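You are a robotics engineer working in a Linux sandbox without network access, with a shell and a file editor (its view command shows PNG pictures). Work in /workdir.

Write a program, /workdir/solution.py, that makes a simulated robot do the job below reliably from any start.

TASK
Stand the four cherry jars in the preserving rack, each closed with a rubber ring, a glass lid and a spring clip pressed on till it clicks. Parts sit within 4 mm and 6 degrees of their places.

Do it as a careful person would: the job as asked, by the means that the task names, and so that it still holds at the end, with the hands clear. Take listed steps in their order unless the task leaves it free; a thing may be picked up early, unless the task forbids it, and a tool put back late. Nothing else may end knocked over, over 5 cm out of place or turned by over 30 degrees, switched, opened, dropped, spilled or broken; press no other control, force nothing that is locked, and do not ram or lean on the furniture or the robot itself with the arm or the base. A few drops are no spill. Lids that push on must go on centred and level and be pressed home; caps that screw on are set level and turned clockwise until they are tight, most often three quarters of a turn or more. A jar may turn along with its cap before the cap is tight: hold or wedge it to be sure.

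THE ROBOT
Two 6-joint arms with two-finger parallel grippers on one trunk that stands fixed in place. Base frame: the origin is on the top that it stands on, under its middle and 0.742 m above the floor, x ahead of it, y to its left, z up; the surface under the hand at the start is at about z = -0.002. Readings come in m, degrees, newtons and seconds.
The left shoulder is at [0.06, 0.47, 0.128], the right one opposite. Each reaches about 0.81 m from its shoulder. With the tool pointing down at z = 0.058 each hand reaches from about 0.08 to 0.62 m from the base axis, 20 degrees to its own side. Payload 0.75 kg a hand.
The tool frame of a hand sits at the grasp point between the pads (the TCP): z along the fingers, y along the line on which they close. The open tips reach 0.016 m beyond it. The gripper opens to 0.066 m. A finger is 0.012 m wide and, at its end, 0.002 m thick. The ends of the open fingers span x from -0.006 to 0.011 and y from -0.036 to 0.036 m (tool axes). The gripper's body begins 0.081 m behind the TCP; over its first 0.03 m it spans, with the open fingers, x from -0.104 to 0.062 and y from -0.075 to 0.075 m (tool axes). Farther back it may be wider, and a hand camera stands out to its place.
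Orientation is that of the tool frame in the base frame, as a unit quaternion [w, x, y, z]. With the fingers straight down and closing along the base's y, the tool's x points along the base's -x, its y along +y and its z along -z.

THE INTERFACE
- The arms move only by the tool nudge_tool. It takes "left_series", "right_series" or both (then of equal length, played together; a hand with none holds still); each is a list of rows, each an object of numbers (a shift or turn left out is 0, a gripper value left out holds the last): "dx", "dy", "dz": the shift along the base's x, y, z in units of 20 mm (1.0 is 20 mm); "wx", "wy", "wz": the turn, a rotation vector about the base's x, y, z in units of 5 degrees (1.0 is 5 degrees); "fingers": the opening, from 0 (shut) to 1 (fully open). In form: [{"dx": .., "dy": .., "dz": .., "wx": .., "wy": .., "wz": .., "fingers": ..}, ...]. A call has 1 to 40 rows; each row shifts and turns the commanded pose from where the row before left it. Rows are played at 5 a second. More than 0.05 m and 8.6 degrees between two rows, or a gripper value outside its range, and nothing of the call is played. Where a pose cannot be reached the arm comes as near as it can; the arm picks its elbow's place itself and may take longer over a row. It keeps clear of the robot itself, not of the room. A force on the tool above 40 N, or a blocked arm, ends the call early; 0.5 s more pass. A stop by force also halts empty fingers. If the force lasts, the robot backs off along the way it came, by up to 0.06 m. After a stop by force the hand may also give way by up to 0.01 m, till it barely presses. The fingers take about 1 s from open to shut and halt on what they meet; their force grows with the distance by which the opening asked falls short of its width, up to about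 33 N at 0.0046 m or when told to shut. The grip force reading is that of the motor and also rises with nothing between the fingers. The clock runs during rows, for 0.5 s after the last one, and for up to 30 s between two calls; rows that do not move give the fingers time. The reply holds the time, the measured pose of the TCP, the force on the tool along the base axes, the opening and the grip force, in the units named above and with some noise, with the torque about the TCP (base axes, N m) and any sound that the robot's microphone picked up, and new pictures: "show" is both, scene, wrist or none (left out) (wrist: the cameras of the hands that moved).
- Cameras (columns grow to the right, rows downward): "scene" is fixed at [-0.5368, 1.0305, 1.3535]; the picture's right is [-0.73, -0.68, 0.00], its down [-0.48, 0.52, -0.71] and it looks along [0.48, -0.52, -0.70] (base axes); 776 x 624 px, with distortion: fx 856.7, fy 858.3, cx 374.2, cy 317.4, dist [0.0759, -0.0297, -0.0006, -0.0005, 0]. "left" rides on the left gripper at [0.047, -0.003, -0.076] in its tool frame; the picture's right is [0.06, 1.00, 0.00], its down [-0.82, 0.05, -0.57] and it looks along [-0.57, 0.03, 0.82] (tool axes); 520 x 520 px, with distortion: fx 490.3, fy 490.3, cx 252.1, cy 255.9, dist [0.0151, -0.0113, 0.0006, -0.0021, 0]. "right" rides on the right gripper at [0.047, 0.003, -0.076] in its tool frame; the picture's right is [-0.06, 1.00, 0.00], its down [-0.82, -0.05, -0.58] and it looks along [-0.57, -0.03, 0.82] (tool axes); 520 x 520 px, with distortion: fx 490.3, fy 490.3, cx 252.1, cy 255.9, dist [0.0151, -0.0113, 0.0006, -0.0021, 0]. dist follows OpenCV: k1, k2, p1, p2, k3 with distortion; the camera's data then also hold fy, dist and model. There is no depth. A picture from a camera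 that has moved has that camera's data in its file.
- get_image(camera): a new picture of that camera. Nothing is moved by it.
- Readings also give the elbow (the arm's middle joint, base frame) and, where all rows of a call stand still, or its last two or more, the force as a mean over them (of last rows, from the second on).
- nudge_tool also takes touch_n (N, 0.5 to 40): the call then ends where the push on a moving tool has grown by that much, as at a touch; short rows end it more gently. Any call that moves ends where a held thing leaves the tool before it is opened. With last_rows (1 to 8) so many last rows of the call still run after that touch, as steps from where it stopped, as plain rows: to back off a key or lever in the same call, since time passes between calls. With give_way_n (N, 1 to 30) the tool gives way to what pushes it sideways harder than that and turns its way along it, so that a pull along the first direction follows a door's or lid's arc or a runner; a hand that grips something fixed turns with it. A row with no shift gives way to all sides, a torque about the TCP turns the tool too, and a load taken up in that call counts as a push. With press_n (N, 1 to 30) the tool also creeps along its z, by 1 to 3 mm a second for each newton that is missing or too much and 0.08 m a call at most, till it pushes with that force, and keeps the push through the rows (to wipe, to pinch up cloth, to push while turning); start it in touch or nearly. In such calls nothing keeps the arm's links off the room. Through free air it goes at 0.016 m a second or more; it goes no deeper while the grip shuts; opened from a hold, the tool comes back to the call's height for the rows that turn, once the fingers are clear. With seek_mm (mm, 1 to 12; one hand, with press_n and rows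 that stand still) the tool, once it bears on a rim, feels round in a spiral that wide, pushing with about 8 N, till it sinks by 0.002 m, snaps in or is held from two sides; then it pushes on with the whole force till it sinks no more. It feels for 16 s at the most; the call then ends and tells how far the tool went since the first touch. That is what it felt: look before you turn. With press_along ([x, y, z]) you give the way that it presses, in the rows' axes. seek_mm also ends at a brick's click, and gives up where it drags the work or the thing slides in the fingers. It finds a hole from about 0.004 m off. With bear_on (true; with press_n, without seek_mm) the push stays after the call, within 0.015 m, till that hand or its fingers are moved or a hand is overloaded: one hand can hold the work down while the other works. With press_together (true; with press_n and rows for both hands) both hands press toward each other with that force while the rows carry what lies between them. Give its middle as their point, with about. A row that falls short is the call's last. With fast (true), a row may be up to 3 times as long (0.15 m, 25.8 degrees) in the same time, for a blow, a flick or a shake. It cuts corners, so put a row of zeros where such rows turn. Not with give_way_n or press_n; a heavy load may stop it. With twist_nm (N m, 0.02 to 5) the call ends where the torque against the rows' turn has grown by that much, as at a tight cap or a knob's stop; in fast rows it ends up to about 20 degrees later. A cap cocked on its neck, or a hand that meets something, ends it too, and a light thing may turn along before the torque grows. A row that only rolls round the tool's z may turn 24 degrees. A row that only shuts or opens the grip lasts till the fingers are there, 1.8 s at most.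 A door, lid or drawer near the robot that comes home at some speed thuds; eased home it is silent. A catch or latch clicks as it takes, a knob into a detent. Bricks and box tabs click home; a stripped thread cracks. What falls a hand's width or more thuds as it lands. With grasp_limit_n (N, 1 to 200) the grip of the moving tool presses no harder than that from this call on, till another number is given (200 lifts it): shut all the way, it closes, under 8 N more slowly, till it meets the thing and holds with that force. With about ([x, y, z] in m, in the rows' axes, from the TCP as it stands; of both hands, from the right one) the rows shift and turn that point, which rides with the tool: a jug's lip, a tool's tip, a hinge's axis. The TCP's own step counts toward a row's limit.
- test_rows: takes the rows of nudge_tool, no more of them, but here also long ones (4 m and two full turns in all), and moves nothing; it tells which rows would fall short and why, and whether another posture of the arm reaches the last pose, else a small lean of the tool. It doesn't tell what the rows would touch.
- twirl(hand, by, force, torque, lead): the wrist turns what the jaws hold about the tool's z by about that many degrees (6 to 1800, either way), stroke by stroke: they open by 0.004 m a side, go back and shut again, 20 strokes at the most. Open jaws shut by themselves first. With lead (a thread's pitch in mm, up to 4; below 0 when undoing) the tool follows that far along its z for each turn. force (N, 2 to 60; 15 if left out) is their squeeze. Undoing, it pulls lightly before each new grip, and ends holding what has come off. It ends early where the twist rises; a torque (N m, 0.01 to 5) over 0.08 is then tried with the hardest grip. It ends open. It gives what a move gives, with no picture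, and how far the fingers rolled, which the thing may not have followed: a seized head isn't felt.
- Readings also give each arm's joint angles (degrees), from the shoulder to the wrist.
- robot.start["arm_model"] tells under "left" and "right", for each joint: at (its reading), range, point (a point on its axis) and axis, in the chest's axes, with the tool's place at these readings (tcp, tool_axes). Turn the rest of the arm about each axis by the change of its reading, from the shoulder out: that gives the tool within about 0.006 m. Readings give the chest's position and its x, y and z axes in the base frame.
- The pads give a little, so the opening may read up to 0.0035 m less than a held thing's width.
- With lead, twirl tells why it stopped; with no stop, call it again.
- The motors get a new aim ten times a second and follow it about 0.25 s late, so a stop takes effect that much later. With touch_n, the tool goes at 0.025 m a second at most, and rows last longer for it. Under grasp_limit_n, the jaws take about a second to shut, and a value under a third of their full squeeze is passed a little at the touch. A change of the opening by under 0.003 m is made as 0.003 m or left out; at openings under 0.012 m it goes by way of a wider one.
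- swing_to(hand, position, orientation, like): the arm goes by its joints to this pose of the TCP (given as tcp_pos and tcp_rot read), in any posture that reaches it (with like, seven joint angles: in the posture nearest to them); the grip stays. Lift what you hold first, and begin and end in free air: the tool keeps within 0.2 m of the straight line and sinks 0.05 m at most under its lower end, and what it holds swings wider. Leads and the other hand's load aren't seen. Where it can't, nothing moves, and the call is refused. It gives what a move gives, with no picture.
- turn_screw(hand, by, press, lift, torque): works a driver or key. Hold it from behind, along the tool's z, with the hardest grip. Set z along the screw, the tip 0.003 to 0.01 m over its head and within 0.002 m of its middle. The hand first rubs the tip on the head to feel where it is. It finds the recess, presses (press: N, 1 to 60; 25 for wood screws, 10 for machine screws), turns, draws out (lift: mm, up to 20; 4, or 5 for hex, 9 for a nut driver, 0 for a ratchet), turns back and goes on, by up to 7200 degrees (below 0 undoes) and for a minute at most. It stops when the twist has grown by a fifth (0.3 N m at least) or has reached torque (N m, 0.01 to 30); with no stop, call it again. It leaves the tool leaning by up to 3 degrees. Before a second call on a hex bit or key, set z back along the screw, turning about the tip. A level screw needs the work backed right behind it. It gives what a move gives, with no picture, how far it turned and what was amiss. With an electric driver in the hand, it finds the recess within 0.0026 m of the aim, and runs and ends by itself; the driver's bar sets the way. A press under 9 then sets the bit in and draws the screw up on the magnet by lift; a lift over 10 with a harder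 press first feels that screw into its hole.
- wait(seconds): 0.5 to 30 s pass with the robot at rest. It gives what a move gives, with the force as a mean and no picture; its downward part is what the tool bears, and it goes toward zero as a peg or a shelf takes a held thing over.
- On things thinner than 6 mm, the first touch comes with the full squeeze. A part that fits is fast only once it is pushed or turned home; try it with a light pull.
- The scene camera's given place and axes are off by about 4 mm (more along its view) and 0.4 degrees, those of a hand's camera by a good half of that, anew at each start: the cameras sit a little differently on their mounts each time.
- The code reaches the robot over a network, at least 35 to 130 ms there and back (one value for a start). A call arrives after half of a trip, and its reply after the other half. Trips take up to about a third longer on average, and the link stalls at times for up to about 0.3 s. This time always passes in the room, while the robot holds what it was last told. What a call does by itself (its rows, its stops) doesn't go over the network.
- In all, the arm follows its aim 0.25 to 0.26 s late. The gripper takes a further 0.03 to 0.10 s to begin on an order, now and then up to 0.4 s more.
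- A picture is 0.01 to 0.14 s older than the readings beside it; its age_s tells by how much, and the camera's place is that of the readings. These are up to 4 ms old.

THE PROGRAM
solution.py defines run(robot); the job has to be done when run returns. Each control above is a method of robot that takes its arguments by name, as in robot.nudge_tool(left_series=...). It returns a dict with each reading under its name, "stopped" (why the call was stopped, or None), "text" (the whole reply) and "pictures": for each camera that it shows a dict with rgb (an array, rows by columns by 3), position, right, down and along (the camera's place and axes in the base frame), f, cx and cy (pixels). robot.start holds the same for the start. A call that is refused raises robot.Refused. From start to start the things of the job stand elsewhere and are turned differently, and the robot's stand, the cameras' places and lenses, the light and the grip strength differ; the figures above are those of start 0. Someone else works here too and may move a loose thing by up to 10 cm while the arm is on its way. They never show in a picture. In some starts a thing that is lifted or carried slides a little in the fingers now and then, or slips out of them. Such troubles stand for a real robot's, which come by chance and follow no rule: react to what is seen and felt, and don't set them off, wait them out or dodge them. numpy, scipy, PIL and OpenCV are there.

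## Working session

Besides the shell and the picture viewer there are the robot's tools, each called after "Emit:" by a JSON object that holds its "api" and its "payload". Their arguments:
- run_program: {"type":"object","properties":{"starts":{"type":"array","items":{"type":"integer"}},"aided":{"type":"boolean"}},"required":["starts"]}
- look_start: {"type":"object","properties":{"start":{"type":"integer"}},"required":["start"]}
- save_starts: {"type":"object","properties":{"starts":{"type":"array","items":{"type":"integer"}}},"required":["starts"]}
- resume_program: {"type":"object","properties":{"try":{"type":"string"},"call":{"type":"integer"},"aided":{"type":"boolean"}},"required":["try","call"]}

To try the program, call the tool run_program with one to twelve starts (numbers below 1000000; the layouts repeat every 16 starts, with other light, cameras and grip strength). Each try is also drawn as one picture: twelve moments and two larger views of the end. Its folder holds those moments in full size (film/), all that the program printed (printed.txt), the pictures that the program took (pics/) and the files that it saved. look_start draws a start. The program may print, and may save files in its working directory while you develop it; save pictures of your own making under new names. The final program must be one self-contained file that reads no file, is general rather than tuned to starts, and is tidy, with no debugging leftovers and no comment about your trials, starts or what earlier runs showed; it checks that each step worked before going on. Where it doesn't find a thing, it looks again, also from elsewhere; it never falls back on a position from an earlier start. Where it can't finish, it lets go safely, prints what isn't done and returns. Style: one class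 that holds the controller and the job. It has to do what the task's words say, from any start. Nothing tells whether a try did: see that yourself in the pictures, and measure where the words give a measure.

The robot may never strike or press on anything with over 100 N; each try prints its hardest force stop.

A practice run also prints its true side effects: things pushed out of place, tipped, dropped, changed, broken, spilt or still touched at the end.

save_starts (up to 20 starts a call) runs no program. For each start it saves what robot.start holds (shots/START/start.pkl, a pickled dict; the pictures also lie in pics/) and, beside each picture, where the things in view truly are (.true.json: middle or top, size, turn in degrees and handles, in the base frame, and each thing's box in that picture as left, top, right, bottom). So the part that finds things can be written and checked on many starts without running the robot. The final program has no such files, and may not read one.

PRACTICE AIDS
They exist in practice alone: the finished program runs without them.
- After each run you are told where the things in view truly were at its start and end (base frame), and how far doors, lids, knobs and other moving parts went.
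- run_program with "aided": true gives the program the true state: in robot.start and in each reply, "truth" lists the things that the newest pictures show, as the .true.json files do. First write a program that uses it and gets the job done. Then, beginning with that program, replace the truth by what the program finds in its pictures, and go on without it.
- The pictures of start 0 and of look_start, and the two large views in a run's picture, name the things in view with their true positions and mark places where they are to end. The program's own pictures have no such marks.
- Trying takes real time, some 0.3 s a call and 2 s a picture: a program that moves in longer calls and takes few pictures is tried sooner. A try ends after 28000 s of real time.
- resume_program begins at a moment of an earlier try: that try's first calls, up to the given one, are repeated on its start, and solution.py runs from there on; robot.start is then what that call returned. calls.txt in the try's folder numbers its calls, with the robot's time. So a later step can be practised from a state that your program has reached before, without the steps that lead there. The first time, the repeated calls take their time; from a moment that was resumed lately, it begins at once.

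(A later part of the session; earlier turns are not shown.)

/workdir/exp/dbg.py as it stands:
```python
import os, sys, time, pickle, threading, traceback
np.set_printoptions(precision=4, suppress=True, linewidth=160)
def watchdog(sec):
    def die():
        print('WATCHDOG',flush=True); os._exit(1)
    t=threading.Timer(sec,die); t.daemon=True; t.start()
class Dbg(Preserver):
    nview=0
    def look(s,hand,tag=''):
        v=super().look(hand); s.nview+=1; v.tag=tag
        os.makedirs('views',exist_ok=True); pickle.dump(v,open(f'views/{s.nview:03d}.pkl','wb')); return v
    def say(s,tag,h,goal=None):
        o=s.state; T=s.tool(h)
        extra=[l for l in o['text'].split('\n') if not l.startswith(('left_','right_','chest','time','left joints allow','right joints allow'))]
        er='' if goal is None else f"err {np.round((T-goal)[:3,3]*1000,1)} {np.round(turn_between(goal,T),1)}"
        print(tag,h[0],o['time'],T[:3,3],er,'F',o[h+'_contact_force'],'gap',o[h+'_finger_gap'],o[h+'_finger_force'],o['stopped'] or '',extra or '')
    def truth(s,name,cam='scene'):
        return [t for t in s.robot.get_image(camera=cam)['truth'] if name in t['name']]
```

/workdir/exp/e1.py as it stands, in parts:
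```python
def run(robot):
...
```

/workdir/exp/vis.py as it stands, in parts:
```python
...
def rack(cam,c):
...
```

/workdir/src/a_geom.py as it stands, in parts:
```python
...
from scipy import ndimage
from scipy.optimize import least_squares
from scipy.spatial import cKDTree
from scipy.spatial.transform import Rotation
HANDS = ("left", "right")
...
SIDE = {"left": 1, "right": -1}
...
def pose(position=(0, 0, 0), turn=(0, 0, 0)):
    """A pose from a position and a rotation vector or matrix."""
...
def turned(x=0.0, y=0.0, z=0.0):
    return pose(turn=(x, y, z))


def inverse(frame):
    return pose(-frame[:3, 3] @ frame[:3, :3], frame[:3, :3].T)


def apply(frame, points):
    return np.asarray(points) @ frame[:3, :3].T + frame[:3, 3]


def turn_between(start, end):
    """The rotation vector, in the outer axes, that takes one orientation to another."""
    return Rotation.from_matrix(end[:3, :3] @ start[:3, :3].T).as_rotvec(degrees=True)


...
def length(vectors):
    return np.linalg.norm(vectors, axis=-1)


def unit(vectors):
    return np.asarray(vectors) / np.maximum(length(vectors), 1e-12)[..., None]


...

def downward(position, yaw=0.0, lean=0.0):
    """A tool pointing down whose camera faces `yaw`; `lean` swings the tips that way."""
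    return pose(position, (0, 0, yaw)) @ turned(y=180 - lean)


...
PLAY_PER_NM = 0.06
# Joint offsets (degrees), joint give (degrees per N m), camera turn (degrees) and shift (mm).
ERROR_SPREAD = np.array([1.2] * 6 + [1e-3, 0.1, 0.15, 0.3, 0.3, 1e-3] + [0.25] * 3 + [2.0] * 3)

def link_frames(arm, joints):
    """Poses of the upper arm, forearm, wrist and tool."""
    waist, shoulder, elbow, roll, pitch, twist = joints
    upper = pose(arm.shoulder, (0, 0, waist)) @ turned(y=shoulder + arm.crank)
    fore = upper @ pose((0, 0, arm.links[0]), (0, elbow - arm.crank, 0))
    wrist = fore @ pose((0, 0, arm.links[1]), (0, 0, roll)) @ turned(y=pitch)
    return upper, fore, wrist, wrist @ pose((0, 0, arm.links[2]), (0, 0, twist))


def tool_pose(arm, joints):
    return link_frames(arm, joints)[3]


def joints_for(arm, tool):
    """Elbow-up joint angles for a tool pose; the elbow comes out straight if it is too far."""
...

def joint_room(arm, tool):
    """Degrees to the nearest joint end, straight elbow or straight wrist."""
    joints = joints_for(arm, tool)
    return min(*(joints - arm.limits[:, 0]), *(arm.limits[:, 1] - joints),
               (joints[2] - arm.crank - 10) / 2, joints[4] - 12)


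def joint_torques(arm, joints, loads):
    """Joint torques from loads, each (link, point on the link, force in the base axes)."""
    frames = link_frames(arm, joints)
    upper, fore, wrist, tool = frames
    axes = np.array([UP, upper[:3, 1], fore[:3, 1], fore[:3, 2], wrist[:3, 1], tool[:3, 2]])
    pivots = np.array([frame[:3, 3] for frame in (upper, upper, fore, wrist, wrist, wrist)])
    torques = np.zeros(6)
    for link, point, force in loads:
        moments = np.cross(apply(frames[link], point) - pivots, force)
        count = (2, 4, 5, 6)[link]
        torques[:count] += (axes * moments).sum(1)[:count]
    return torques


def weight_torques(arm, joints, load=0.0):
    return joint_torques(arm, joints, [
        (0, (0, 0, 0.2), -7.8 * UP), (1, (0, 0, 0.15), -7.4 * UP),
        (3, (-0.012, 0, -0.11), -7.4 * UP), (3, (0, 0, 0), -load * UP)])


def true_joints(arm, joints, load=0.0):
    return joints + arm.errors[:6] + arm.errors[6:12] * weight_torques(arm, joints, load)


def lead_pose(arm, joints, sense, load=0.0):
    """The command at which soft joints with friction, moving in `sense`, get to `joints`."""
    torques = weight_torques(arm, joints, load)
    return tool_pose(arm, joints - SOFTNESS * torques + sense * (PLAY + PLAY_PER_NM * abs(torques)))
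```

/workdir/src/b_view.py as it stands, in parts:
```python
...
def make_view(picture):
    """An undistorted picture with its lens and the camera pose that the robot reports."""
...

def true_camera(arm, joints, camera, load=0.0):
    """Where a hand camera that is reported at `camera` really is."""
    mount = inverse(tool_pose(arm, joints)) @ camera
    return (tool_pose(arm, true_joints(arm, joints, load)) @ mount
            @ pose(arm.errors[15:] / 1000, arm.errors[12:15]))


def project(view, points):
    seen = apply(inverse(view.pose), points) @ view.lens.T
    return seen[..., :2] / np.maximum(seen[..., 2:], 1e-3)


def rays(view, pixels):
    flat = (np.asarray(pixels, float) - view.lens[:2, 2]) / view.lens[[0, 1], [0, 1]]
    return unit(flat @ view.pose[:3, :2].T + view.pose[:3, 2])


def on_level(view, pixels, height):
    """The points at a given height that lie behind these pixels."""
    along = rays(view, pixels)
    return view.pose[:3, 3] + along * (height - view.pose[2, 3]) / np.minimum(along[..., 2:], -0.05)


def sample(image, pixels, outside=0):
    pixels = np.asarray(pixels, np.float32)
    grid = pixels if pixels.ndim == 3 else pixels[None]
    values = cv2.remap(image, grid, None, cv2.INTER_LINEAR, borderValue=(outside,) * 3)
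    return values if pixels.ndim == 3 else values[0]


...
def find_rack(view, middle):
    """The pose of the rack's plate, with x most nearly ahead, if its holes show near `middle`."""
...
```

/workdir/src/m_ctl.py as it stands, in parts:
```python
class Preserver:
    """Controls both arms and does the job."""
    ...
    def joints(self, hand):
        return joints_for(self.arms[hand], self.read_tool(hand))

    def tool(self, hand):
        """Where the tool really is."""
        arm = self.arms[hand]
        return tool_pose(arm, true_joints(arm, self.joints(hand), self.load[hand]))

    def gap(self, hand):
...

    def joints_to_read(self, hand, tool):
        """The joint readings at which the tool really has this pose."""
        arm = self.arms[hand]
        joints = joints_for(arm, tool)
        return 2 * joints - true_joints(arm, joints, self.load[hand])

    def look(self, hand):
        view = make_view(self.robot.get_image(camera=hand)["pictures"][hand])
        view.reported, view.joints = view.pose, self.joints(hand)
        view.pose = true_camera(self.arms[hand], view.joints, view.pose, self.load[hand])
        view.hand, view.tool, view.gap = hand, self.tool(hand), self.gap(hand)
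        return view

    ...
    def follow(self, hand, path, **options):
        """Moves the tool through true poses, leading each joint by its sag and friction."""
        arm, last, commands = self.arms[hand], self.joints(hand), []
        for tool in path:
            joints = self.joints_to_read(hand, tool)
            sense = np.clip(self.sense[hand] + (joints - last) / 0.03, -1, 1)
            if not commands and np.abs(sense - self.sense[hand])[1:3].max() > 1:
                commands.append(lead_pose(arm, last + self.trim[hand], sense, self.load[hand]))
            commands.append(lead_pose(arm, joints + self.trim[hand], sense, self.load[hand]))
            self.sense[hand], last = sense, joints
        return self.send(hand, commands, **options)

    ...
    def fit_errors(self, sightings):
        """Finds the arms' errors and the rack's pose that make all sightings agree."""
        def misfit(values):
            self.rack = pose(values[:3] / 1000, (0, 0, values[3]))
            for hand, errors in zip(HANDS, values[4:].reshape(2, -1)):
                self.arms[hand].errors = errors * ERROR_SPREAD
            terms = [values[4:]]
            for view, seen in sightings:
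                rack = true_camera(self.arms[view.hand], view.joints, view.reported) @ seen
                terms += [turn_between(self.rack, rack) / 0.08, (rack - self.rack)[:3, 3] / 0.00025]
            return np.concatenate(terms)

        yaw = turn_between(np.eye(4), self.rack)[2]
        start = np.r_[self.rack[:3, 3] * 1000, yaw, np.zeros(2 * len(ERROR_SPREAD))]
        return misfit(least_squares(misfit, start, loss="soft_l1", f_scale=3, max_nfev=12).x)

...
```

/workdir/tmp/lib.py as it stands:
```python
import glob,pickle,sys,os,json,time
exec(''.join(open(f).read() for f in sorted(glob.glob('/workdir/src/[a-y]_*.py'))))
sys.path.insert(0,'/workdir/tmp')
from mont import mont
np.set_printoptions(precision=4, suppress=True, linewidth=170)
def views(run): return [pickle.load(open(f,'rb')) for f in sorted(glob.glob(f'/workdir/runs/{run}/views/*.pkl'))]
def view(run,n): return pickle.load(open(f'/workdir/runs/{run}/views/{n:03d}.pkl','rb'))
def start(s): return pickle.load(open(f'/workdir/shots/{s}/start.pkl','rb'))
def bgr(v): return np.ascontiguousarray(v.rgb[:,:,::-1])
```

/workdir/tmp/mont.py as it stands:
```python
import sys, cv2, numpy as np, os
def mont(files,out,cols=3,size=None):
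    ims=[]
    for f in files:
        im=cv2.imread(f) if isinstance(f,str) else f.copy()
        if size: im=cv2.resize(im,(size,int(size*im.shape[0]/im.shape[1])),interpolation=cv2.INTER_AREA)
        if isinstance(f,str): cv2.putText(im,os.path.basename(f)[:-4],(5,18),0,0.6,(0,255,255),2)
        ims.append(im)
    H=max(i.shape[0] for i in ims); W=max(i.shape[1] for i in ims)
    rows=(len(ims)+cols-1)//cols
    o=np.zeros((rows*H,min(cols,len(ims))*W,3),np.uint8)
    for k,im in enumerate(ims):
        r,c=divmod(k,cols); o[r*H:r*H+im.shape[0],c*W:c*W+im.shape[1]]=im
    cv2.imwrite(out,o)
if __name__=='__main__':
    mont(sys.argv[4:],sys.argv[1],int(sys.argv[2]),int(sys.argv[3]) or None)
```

View /workdir/tmp/m.png

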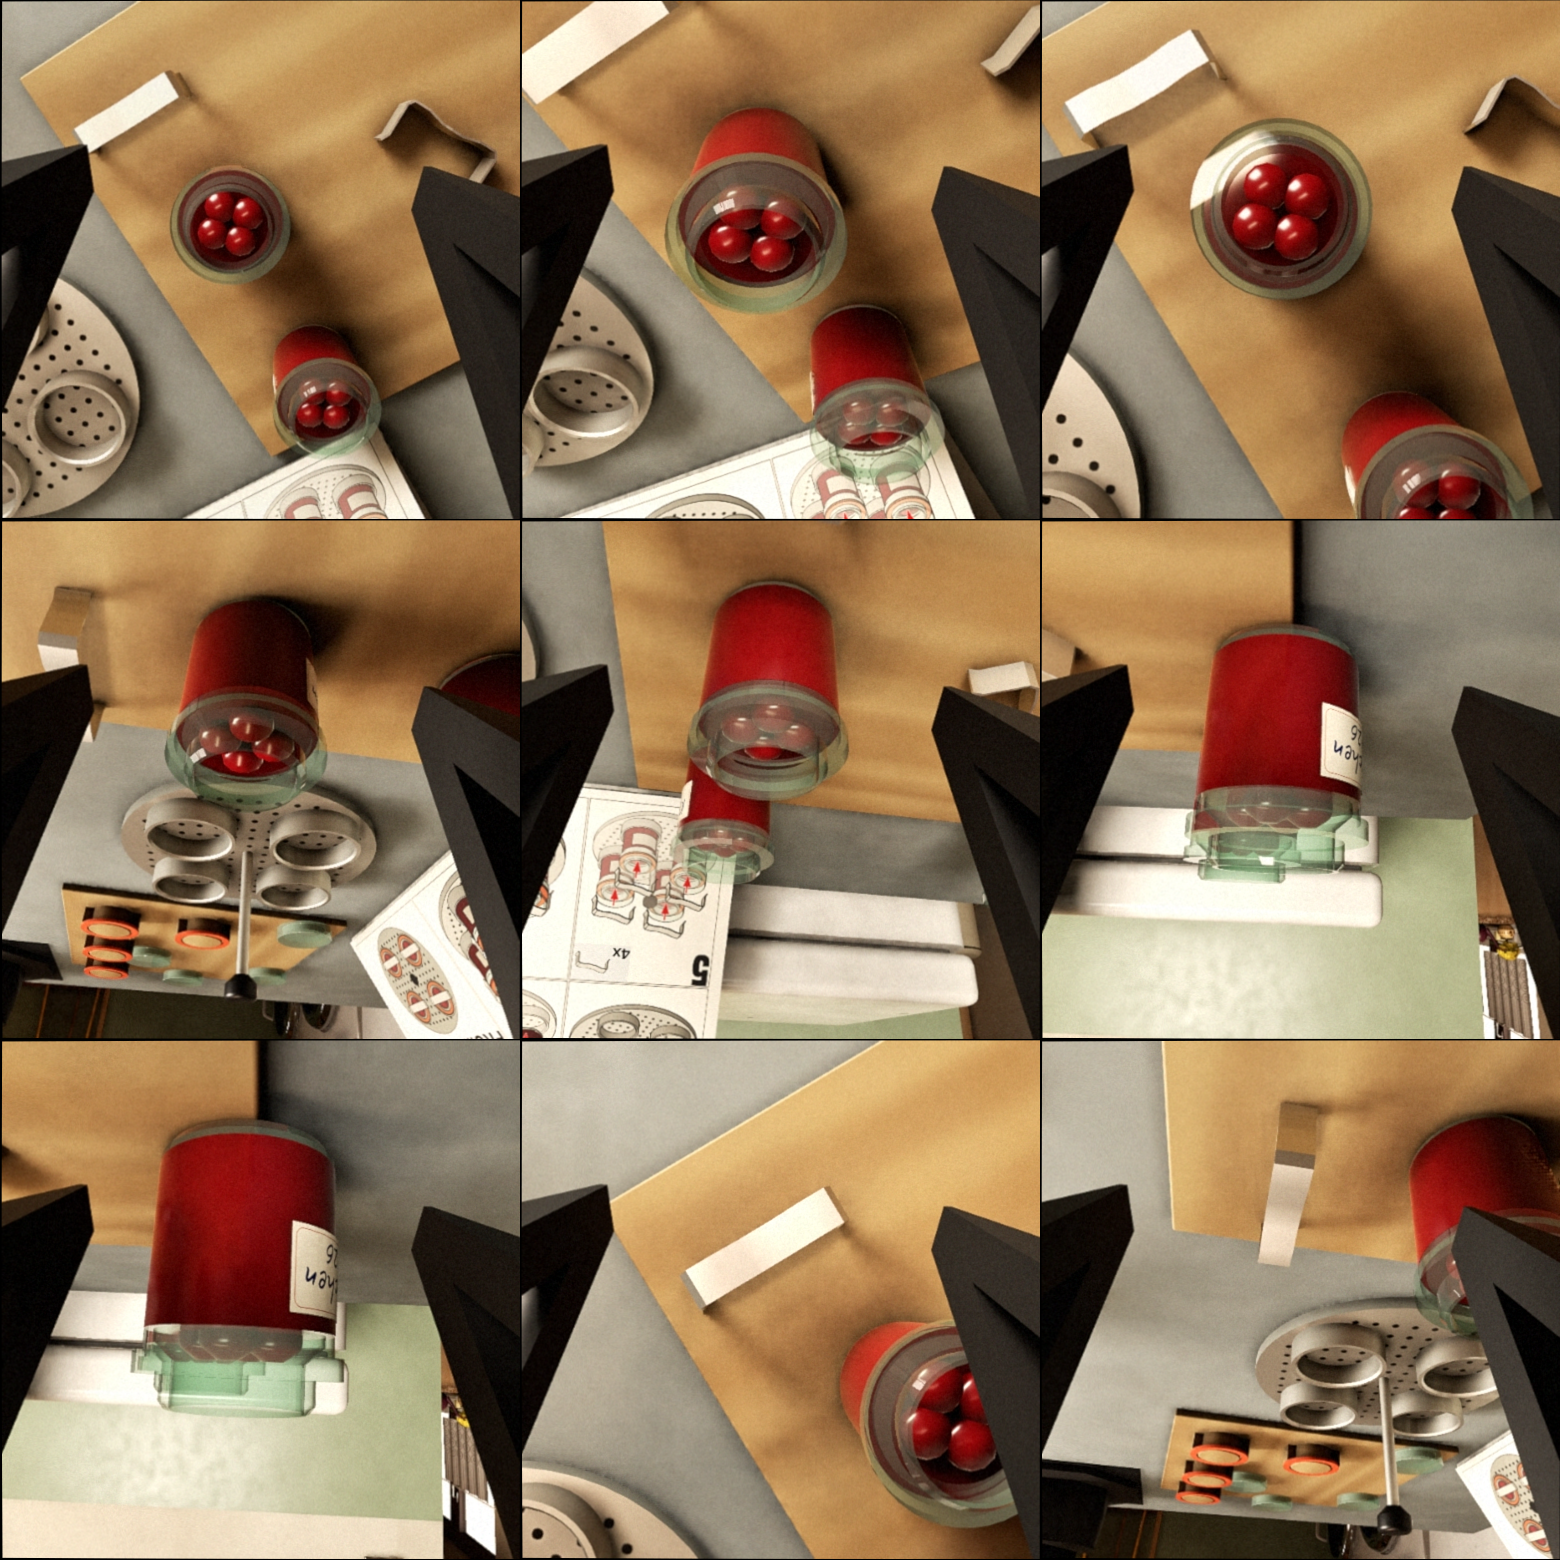

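```bash
cd /workdir; python3 - <<'E'
s=open('src/a_geom.py').read()
s=s.replace('''def downward(''','''def descend(misfit, values, rounds, outlier=3.0, trusted=0):
    """Gauss-Newton; misfits past the first `trusted` count less once they exceed `outlier`."""
    for _ in range(rounds):
        misses = misfit(values)
        slopes = np.column_stack([misfit(values + nudge) - misses
                                  for nudge in np.eye(len(values)) * 1e-3]) * 1e3
        weights = 1 / (1 + (misses / outlier) ** 2)
        weights[:trusted] = 1
        normal = slopes.T * weights
        values = values - np.linalg.solve(normal @ slopes + 1e-6 * np.eye(len(values)), normal @ misses)
    return values


def downward(''').replace('from scipy.optimize import least_squares\n','')
open('src/a_geom.py','w').write(s)
s=open('src/m_ctl.py').read()
s=s.replace('''least_squares(misfit, start, loss="soft_l1", f_scale=3, max_nfev=12).x)''','''descend(misfit, descend(misfit, start, 1, np.inf), 3, trusted=len(start) - 4))''')
open('src/m_ctl.py','w').write(s)
E
cat > tmp/an3.py <<'E'
import lib
from lib import *
V=views('007_start7'); s=Preserver(Record(start=start(7)))
for pitch in (0.0125,0.0126,0.0127,0.0128):
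    lib.HOLE_PITCH=pitch; S=[]
    for v in V[:19]:
        f=find_rack(v,np.array([0.357,-0.008,0.007])); S.append((v,inverse(v.pose)@f.pose))
    s.rack=f.pose
    t=time.time(); r=s.fit_errors(S); print(pitch,time.time()-t,s.rack[:3,3],(r**2).sum(),r[36:].reshape(-1,6).std(0))
    for h in HANDS: print(s.arms[h].errors.round(2))
H=pickle.load(open('/workdir/runs/007_start7/hull.pkl','rb'))
ims=[]
for T,v in H[:10]:
    u=project(v,apply(T,[0,0,-0.11])).astype(int); im=np.pad(bgr(v),((200,200),(200,200),(0,0)))[u[1]+200-150:u[1]+200+150,u[0]+200-150:u[0]+200+150]
    ims.append((255*(im/255)**0.6).astype(np.uint8))
mont(ims,'/workdir/tmp/m.png',5)
E
cd tmp; timeout 300 python3 an3.py
```

```text
0.0125 0.999077320098877 [ 0.3539 -0.0051  0.0077] 192.95833487421447 [1.1972 1.3096 0.4775 0.784  1.3423 1.3802]
[ 0.48 -0.02 -0.07 -0.69  2.59 -1.93  0.   -0.01 -0.11  0.34 -0.14  0.   -0.11 -0.4  -0.39  0.39 -2.41  5.56]
[ 0.68  0.04  0.21 -0.05 -0.59 -1.45  0.   -0.02 -0.06  0.12 -0.26  0.   -0.31  0.31  0.13  0.24 -0.47  1.18]
0.0126 0.969038724899292 [ 0.3541 -0.005   0.0076] 143.37379857343393 [1.3178 1.2795 0.4946 0.5786 0.8555 0.8722]
[ 0.5  -0.14 -0.24 -0.67  2.58 -1.9   0.    0.01 -0.05  0.35 -0.01  0.   -0.09 -0.41 -0.4   0.54 -2.16  3.1 ]
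[ 0.67 -0.01  0.06 -0.05 -0.6  -1.46  0.   -0.01 -0.03  0.1  -0.14  0.   -0.31  0.3   0.14  0.21 -0.25 -1.35]
0.0127 0.9909448623657227 [ 0.3541 -0.0049  0.0076] 134.60394520081303 [1.3946 1.1769 0.4976 0.5448 0.725  0.7797]
[ 0.51 -0.29 -0.39 -0.68  2.57 -1.89  0.    0.03  0.    0.36  0.12 -0.   -0.06 -0.41 -0.4   0.59 -1.88  0.58]
[ 0.66 -0.1  -0.07 -0.05 -0.61 -1.47  0.    0.01  0.01  0.09  0.01  0.   -0.3   0.3   0.14  0.2  -0.   -3.96]
0.0128 1.0028705596923828 [ 0.3541 -0.0048  0.0075] 166.87279793763983 [1.4316 1.0479 0.4901 0.6635 1.048  1.1858]
[ 0.52 -0.47 -0.52 -0.69  2.55 -1.88  0.    0.05  0.05  0.38  0.24 -0.   -0.04 -0.4  -0.39  0.59 -1.63 -1.95]
[ 0.66 -0.21 -0.22 -0.04 -0.63 -1.48  0.    0.03  0.05  0.07  0.16  0.   -0.29  0.3   0.14  0.2   0.24 -6.58]
```

View /workdir/tmp/m.png

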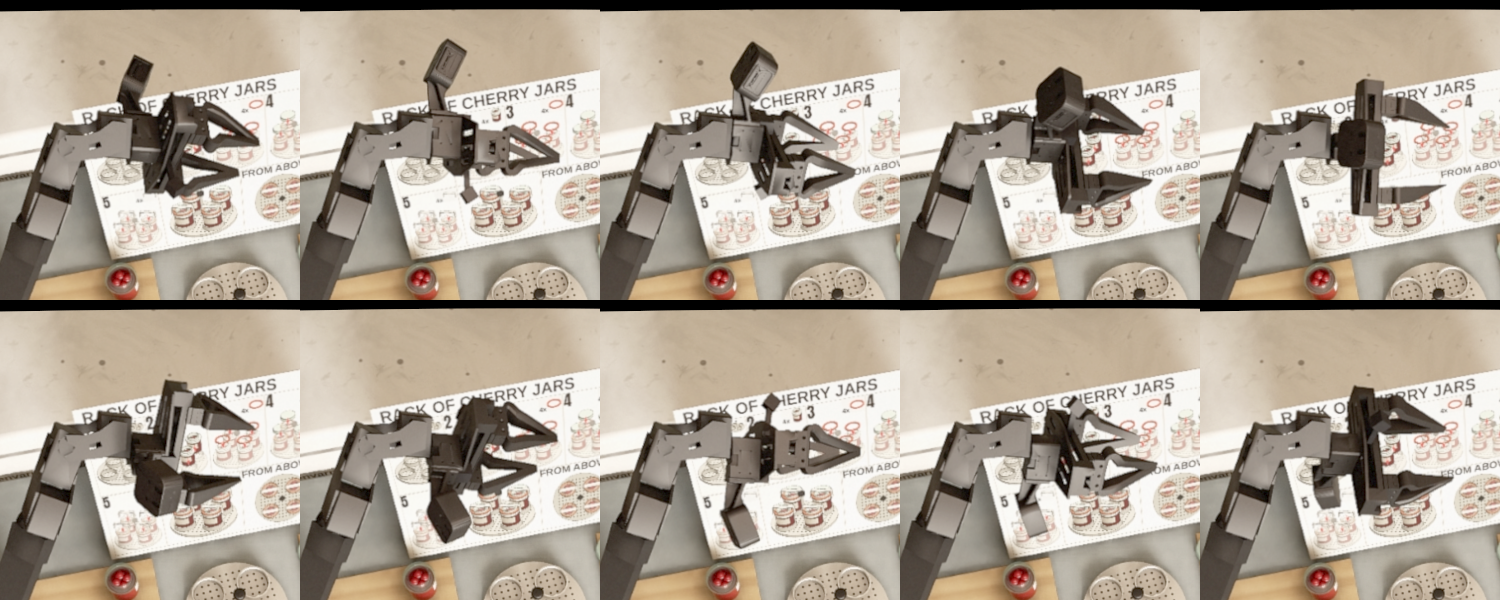

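```bash
cd /workdir; sed -i 's/^HOLE_PITCH = .*/HOLE_PITCH = 0.076 \/ 6/' src/b_view.py; cat > tmp/an4.py <<'E'
from lib import *
s=Preserver(Record(start=start(7))); S=[]
prev={}
for t,h,o in pickle.load(open('/workdir/runs/004_start7/log.pkl','rb')):
    if t!='pic': continue
    v=make_view(o['pictures'][h]); s.state=o; v.reported=v.pose; v.joints=s.joints(h); v.hand=h; S.append(v)
S+=views('007_start7')[:19]; D=[]
for v in S:
    f=find_rack(v,np.array([0.357,-0.008,0.007])); d=np.sign(v.joints-prev.get(v.hand,v.joints)); prev[v.hand]=v.joints
    if f and f.sure: D.append((v.hand,v.joints,inverse(tool_pose(s.arms[v.hand],v.joints))@v.reported,inverse(v.pose)@f.pose,weight_torques(s.arms[v.hand],v.joints),d))
print(len(S),len(D))
G=dict(off=[1.5]*6,camr=[.25]*3,camt=[2]*3,give=[.001,.1,.15,.5,.5,.001],base=[3]*3,baser=[.3]*2,link=[2]*6,gain=[1]*6,gback=[.2]*2,back=[.1]*6,axes=[.3]*4,sin=[.5]*12)
def fit(keys):
    sp=np.concatenate([G[k] for k in keys]); n=len(sp)
    def un(y):
        P={k:np.zeros(len(G[k])) for k in G}; i=0
        for k in keys: P[k]=(y*sp)[i:i+len(G[k])]; i+=len(G[k])
        return P
    out=[]
    for h in HANDS:
        A=s.arms[h]
        def mis(x):
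            R=pose(np.array([0.357,-0.008,0.007])+x[:3]*0.0003,(0,0,7.3+0.2*x[3])); P=un(x[4:]); r=[x]
            for hh,q,M,seen,tau,d in D:
                if hh!=h: continue
                j=q+P['off']+P['give']*tau+P['gain']*(q-[-60*SIDE[h],25,60,0,90,0])/100+np.r_[0,0,0,P['gback'],0]*np.tanh(tau/0.03)+P['back']*d+P['sin'][:6]*np.sin(np.radians(q))+P['sin'][6:]*np.cos(np.radians(q))
                L=P['link']/1000; a=P['axes']
                T=pose(A.shoulder+P['base']/1000,(*P['baser'],0))@turned(z=j[0])@turned(x=a[0])@turned(y=j[1]+A.crank)@pose((0,L[3],A.links[0]+L[0]),(0,j[2]-A.crank,0))@turned(x=a[1])@pose((0,0,A.links[1]+L[1]),(0,0,j[3]))@turned(x=a[2])@turned(y=j[4])@turned(x=a[3])@pose((L[4],L[5],A.links[2]+L[2]),(0,0,j[5]))
                X=T@M@pose(P['camt']/1000,P['camr'])@seen
                r+=[turn_between(R,X)/0.05,(X-R)[:3,3]/0.00015]
            return np.concatenate(r)
        x=descend(mis,np.zeros(n+4),2,np.inf); r=mis(x); out.append((un(x[4:]),(r**2).sum(),r[n+4:].reshape(-1,6).std(0)))
    print(keys[3:])
    for P,c,sd in out: print('  ',round(c),sd.round(2),' '.join(f'{k} {P[k].round(2)}' for k in keys if k not in('camr',)))
b=['off','camr','camt']
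for e in ([],['give'],['base'],['base','baser'],['link'],['gain'],['sin'],['base','gback'],['base','back'],['base','baser','give']): fit(b+e)
E
cd tmp; timeout 500 python3 an4.py
```

```text
67 67
[]
   1026 [2.07 1.94 0.81 1.31 1.72 3.12] off [ 0.69  0.16 -0.69 -0.81  2.53 -1.93] camt [-0.25 -1.42  1.46]
   134 [0.34 0.5  0.29 0.74 1.16 0.76] off [ 0.22  0.02 -0.09 -0.04 -0.64 -1.44] camt [ 0.53 -0.07 -2.95]
['give']
   992 [2.02 1.89 0.81 1.45 1.6  3.02] off [ 0.69  0.28 -0.3  -0.81  2.54 -1.94] camt [-0.26 -1.77  2.  ] give [ 0.   -0.01 -0.13  0.18  0.19 -0.  ]
   129 [0.36 0.44 0.3  0.74 1.17 0.8 ] off [ 0.22 -0.05 -0.02 -0.04 -0.64 -1.45] camt [ 0.51 -0.14 -2.85] give [ 0.    0.   -0.01  0.08 -0.    0.  ]
['base']
   962 [2.04 1.98 0.86 1.29 1.74 3.05] off [ 0.35  0.11 -0.7  -0.81  2.6  -1.94] camt [-0.25 -1.38  1.24] base [ 4.12 -0.33 -0.84]
   108 [0.36 0.46 0.27 0.74 1.13 0.8 ] off [ 0.36  0.04 -0.1  -0.04 -0.66 -1.44] camt [ 0.55 -0.08 -2.85] base [ 0.25 -2.04  0.14]
['base', 'baser']
   111 [0.44 0.56 0.32 0.88 0.89 0.9 ] off [ 0.49 -0.24 -0.63 -0.57  2.61 -1.67] camt [-0.58 -1.82  1.39] base [ 2.75 -1.65 -0.52] baser [0.  0.6]
   89 [0.27 0.32 0.24 0.73 0.99 0.83] off [ 0.32 -0.04 -0.08 -0.07 -0.66 -1.49] camt [ 0.55 -0.16 -2.8 ] base [-0.08 -1.75  0.19] baser [-0.02  0.1 ]
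['link']
   603 [1.27 1.46 0.98 1.41 1.1  2.82] off [ 0.51 -0.02 -0.53 -0.91  2.56 -1.93] camt [-0.35 -0.89  1.06] link [ 0.08  0.64  1.48  0.24 -1.42  2.15]
   80 [0.29 0.38 0.31 0.72 0.83 0.73] off [ 0.29  0.05 -0.08 -0.01 -0.68 -1.43] camt [ 0.53 -0.63 -2.5 ] link [-0.77 -0.58 -1.53 -0.4   0.01 -0.4 ]
['gain']
   991 [2.   1.95 0.86 1.4  1.6  3.06] off [ 0.69  0.26 -0.76 -0.81  2.5  -1.94] camt [-0.23 -1.53  1.39] gain [-0.18 -0.14 -0.   -0.17  0.07 -0.03]
   106 [0.42 0.38 0.28 0.75 1.06 0.76] off [ 0.23 -0.19  0.09 -0.04 -0.6  -1.47] camt [ 0.5  -0.38 -2.23] gain [ 0.28  0.08 -0.08 -0.12 -0.08  0.03]
['sin']
   912 [1.91 1.82 0.92 1.49 1.49 2.93] off [ 0.22  0.23 -0.51  0.03  2.28 -1.98] camt [-0.29 -1.41  0.98] sin [-0.53 -0.13 -0.19 -0.11  0.11 -0.04  0.08  0.11 -0.01 -0.87 -0.04  0.03]
   101 [0.4  0.38 0.25 0.76 1.03 0.74] off [ 0.28 -0.11  0.02 -0.16 -0.4  -1.46] camt [ 0.5  -0.35 -2.32] sin [ 0.03  0.01  0.05 -0.07 -0.23  0.02 -0.16 -0.09  0.08  0.13  0.04 -0.03]
['base', 'gback']
   958 [2.06 1.91 0.85 1.36 1.73 3.04] off [ 0.36  0.1  -0.68 -0.81  2.59 -1.94] camt [-0.23 -1.48  1.43] base [ 4.1  -0.4  -0.63] gback [ 0.01 -0.  ]
   107 [0.36 0.45 0.26 0.74 1.12 0.8 ] off [ 0.35  0.04 -0.09 -0.04 -0.66 -1.44] camt [ 0.55 -0.12 -2.77] base [ 0.25 -2.03  0.22] gback [0.01 0.  ]
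['base', 'back']
   933 [1.94 1.99 0.85 1.28 1.74 3.03] off [ 0.37  0.11 -0.7  -0.82  2.58 -1.93] camt [-0.26 -1.44  1.3 ] base [ 4.08 -0.36 -0.69] back [-0.    0.02  0.02 -0.01  0.01  0.  ]
   104 [0.39 0.47 0.27 0.72 1.07 0.79] off [ 0.35  0.04 -0.08 -0.04 -0.68 -1.44] camt [ 0.54 -0.08 -2.83] base [ 0.22 -2.02  0.22] back [ 0.   -0.    0.    0.    0.01 -0.  ]
['base', 'baser', 'give']
   107 [0.41 0.56 0.31 0.93 0.81 0.89] off [ 0.49 -0.13 -0.42 -0.57  2.59 -1.67] camt [-0.59 -1.9   1.62] base [ 2.79 -1.66 -0.29] baser [-0.1   0.54] give [ 0.   -0.   -0.05  0.12  0.02  0.  ]
   88 [0.28 0.33 0.23 0.73 0.98 0.81] off [ 0.32 -0.02 -0.1  -0.07 -0.66 -1.49] camt [ 0.56 -0.13 -2.89] base [-0.12 -1.85  0.21] baser [-0.05  0.12] give [ 0.   -0.   -0.   -0.05 -0.05  0.  ]
```

```bash
cd /workdir; python3 - <<'E'
s=open('src/a_geom.py').read()
a=s.index('# Joint offsets (deg'); b=s.index('def link_frames')
s=s[:a]+'''# Joint offsets, base shift (mm) and tilt, camera shift (mm) and turn.
ERROR_SPREAD = np.array([1.5] * 6 + [2.5] * 3 + [0.4] * 2 + [2.0] * 3 + [0.3] * 3)


'''+s[b:]
a=s.index('def true_joints'); b=s.index('def lead_pose')
s=s[:a]+'''def base_error(arm):
    return pose(arm.shoulder + arm.errors[6:9] / 1000, (*arm.errors[9:11], 0)) @ pose(-arm.shoulder)


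def true_tool(arm, joints):
    """Where the tool really is at these joint readings."""
    return base_error(arm) @ tool_pose(arm, joints + arm.errors[:6])


def readings_for(arm, tool):
    """The joint readings at which the tool really has this pose."""
    return joints_for(arm, inverse(base_error(arm)) @ tool) - arm.errors[:6]


def joint_room(arm, tool):
    """Degrees to the nearest joint end, straight elbow or straight wrist."""
    joints = readings_for(arm, tool)
    bend = joints[2] + min(arm.errors[2], 0) - arm.crank
    return min(*(joints - arm.limits[:, 0]), *(arm.limits[:, 1] - joints), (bend - 10) / 2, joints[4] - 12)


'''+s[b:]
a=s.index('def joint_room'); b=s.index('def joint_torques')
s=s[:a]+s[b:]
open('src/a_geom.py','w').write(s)
s=open('src/b_view.py').read()
a=s.index('def true_camera'); b=s.index('def project')
s=s[:a]+'''def true_camera(arm, joints, camera):
    """Where a hand camera that is reported at `camera` really is."""
    mount = inverse(tool_pose(arm, joints)) @ camera
    return true_tool(arm, joints) @ mount @ pose(arm.errors[11:14] / 1000, arm.errors[14:])


'''+s[b:]
open('src/b_view.py','w').write(s)
s=open('src/m_ctl.py').read()
s=s.replace('''        """Where the tool really is."""
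        arm = self.arms[hand]
        return tool_pose(arm, true_joints(arm, self.joints(hand), self.load[hand]))
''','''        return true_tool(self.arms[hand], self.joints(hand))
''')
a=s.index('    def joints_to_read'); b=s.index('    def look')
s=s[:a]+s[b:]
s=s.replace('self.joints_to_read(hand, ','readings_for(self.arms[hand], ').replace('view.pose, self.load[hand])','view.pose)').replace('/ 0.08,','/ 0.05,').replace('/ 0.00025]','/ 0.0002]').replace('r[36:]','r[34:]')
open('src/m_ctl.py','w').write(s)
E
cat > tmp/an5.py <<'E'
from lib import *
V=views('007_start7'); s=Preserver(Record(start=start(7))); S=[]
for v in V[:19]:
    f=find_rack(v,np.array([0.357,-0.008,0.007])); S.append((v,inverse(v.pose)@f.pose))
s.rack=f.pose; r=s.fit_errors(S); print(s.rack[:3,3],(r**2).sum(),r[34:].reshape(-1,6).std(0))
for v in V:
    v.pose=true_camera(s.arms[v.hand],v.joints,v.reported); v.tool=true_tool(s.arms[v.hand],v.joints)
pickle.dump((V,s.rack,s.arms),open('V7.pkl','wb'))
H=pickle.load(open('/workdir/runs/007_start7/hull.pkl','rb')); ims=[]
old=np.array([0.67,0.37,0.23,-0.75,0.94,-0.61]); A=s.arms['left']
for k,ax in ((1,0),(7,0),(4,1)):
    T,v=H[k]; T=true_tool(A,joints_for(A,T)-old)
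    u,z=np.meshgrid(np.arange(-0.14,0.11,0.0005),np.arange(-0.25,0.04,0.0005))
    P=np.stack([u*(ax==0),u*(ax==1),z],-1); im=sample(bgr(v),project(v,apply(T,P))); im=(255*(im/255)**0.6).astype(np.uint8)
    print(unit(apply(inverse(T),v.pose[:3,3])),length(apply(inverse(T),v.pose[:3,3])))
    for a in range(-140,111,20): x=(a+140)*2; im[:,min(x,499)]=(255,128,0); cv2.putText(im,str(a),(x+1,12),0,0.35,(0,0,255))
    for a in range(-240,40,20): y=(a+250)*2; im[y]=(255,128,0); cv2.putText(im,str(a),(0,y-2),0,0.35,(0,0,255))
    ims.append(im)
mont(ims,'m.png',3)
# card corners relative to the rack, from several scene cameras
C={4:([(237,57),(517,56),(495,216),(262,219)],(0.368,0.031)),3:([(262,150),(485,117),(482,253),(292,285)],(0.389,-0.047)),7:([(233,105),(493,58),(487,213),(275,255)],(0.357,-0.008)),9:([(228,118),(472,101),(462,242),(256,260)],(0.334,0.03)),15:([(217,66),(502,47),(486,215),(252,233)],(0.327,0.052)),6:([(128,116),(387,64),(403,213),(192,262)],(0.307,0.072)),2:([(181,177),(379,84),(418,207),(250,299)],(0.294,-0.041)),10:([(74,230),(277,49),(349,186),(193,327)],(0.401,-0.006)),13:([(98,217),(278,90),(333,205),(192,347)],(0.345,-0.051)),11:([(466,64),(642,177),(526,303),(404,190)],(0.391,-0.007))}
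for k,(px,c) in C.items():
    v=make_view(start(k)['pictures']['scene']); B=on_level(v,px[2:],-0.003); e=unit(B[0]-B[1]); o=v.pose[:3,3]
    r=rays(v,px[:2]); t=np.linalg.lstsq(np.c_[-r[0],r[1]],B[0]-B[1],rcond=None)[0]; top=(o+r*t[:,None]).mean(0)-B.mean(0)
    print(k,'mid',B.mean(0)[:2],'rel',B.mean(0)[:2]-c,'w',length(B[0]-B[1]).round(3),'yaw',np.degrees(np.arctan2(e[0],-e[1])).round(),'top',top)
E
cd tmp; timeout 500 python3 an5.py
```

```text
[ 0.3551 -0.0055  0.0072] 44.84358461526081 [0.4511 0.3102 0.2238 0.5782 0.7077 0.6324]
[ 0.0559 -0.9311 -0.3605] 0.7872743928547552
[-0.0486  0.9323 -0.3584] 0.7838301849082839
[-0.9318 -0.0555 -0.3588] 0.78830919486319
4 mid [0.5408 0.0179] rel [ 0.1728 -0.0131] w 0.427 yaw -6.0 top [ 0.1604 -0.0146  0.2503]
3 mid [ 0.5403 -0.0279] rel [0.1513 0.0191] w 0.423 yaw 7.0 top [0.1529 0.0189 0.2615]
7 mid [0.5141 0.0046] rel [0.1571 0.0126] w 0.423 yaw 4.0 top [0.1438 0.0112 0.2756]
9 mid [0.5008 0.0325] rel [0.1668 0.0025] w 0.422 yaw -1.0 top [ 0.1523 -0.0066  0.258 ]
15 mid [0.4928 0.046 ] rel [ 0.1658 -0.006 ] w 0.419 yaw -2.0 top [ 0.1482 -0.0049  0.2683]
6 mid [0.495 0.072] rel [ 0.188 -0.   ] w 0.425 yaw -1.0 top [ 0.1503 -0.002   0.2675]
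2 mid [ 0.5124 -0.0113] rel [0.2184 0.0297] w 0.439 yaw 7.0 top [0.1789 0.0208 0.227 ]
10 mid [ 0.5255 -0.0132] rel [ 0.1245 -0.0072] w 0.417 yaw -2.0 top [0.1205 0.0132 0.2999]
13 mid [ 0.5671 -0.0338] rel [0.2221 0.0172] w 0.438 yaw 11.0 top [0.1319 0.0241 0.2624]
11 mid [0.5485 0.0173] rel [0.1575 0.0243] w 0.392 yaw -9.0 top [ 0.0776 -0.0703  0.3176]
```

View /workdir/tmp/m.png

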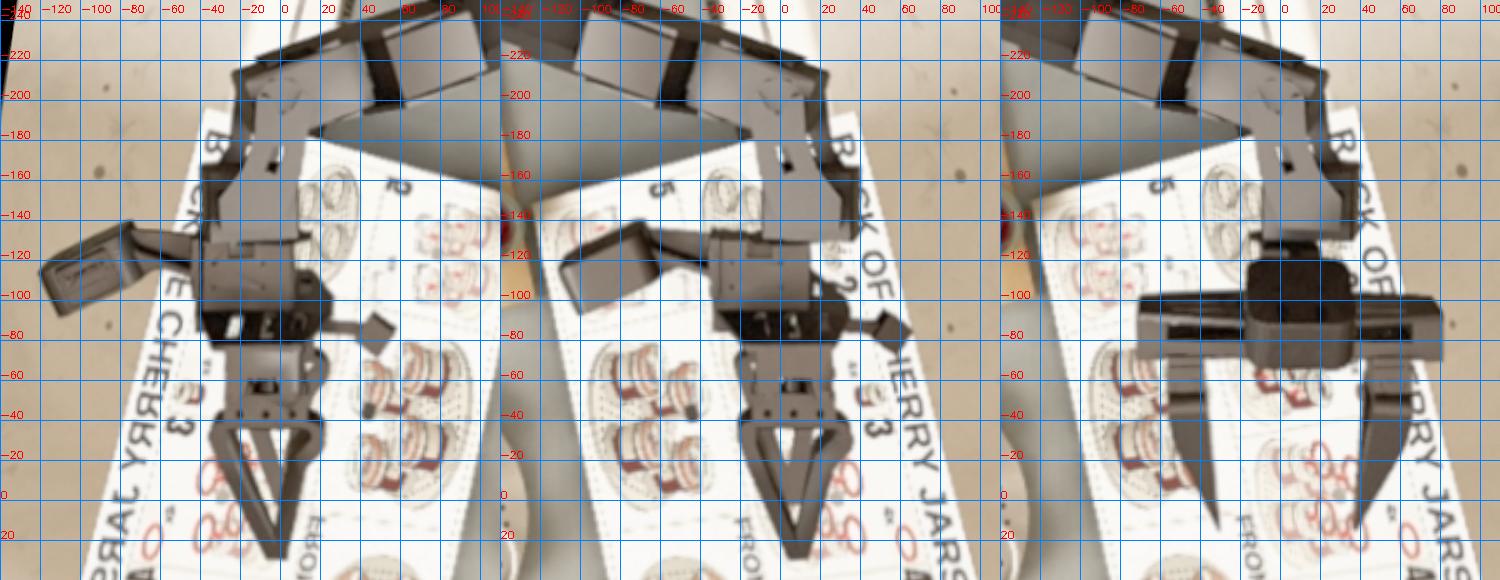

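```bash
cd /workdir
cat > tmp/an6.py <<'E'
from lib import *
V,rack,arms=pickle.load(open('V7.pkl','rb'))
def rect(v,T,ur,vr_,res=0.000125):
    u,z=np.meshgrid(np.arange(*ur,res),np.arange(*vr_,res)); im=sample(bgr(v),project(v,apply(T,np.stack([u,0*u,z],-1))))
    k=0.001/res; o=im.copy()
    for a in range(int(ur[0]*1000),int(ur[1]*1000),5): x=int((a-ur[0]*1000)*k); im[:,x]=(255,128,0); cv2.putText(o,str(a),(x+1,12),0,0.35,(0,0,0))
    for a in range(int(vr_[0]*1000),int(vr_[1]*1000),5): y=int((a-vr_[0]*1000)*k); im[y]=(255,128,0); cv2.putText(o,str(a),(0,y-2),0,0.35,(0,0,0))
    return cv2.addWeighted(im,0.35,o,0.65,0)
v=V[-2]; c=np.array([0.352,0.4175,0.007]); d=c-v.pose[:3,3]; print(v.pose[:3,3])
a=rect(v,pose(c,(0,0,np.degrees(np.arctan2(d[1],d[0]))+90)),(-0.04,0.04),(-0.01,0.085))
v=V[31]; print(v.pose[:3,3],v.tag)
b=rect(v,pose((0.337,0.3175,0.021),(0,0,-146))@turned(x=90),(-0.04,0.04),(-0.025,0.025))
L=pickle.load(open('/workdir/runs/003_start7/log.pkl','rb')); im=cv2.imread('/workdir/runs/003_start7/pics/069_left.png')[10:250,210:500]
mont([a,np.vstack([b,cv2.resize(im,(640,530),interpolation=cv2.INTER_CUBIC)])],'m.png',2)
E
cd tmp; timeout 500 python3 an6.py
```

```text
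[0.2092 0.4127 0.069 ]
[0.3465 0.305  0.2064] clip
```

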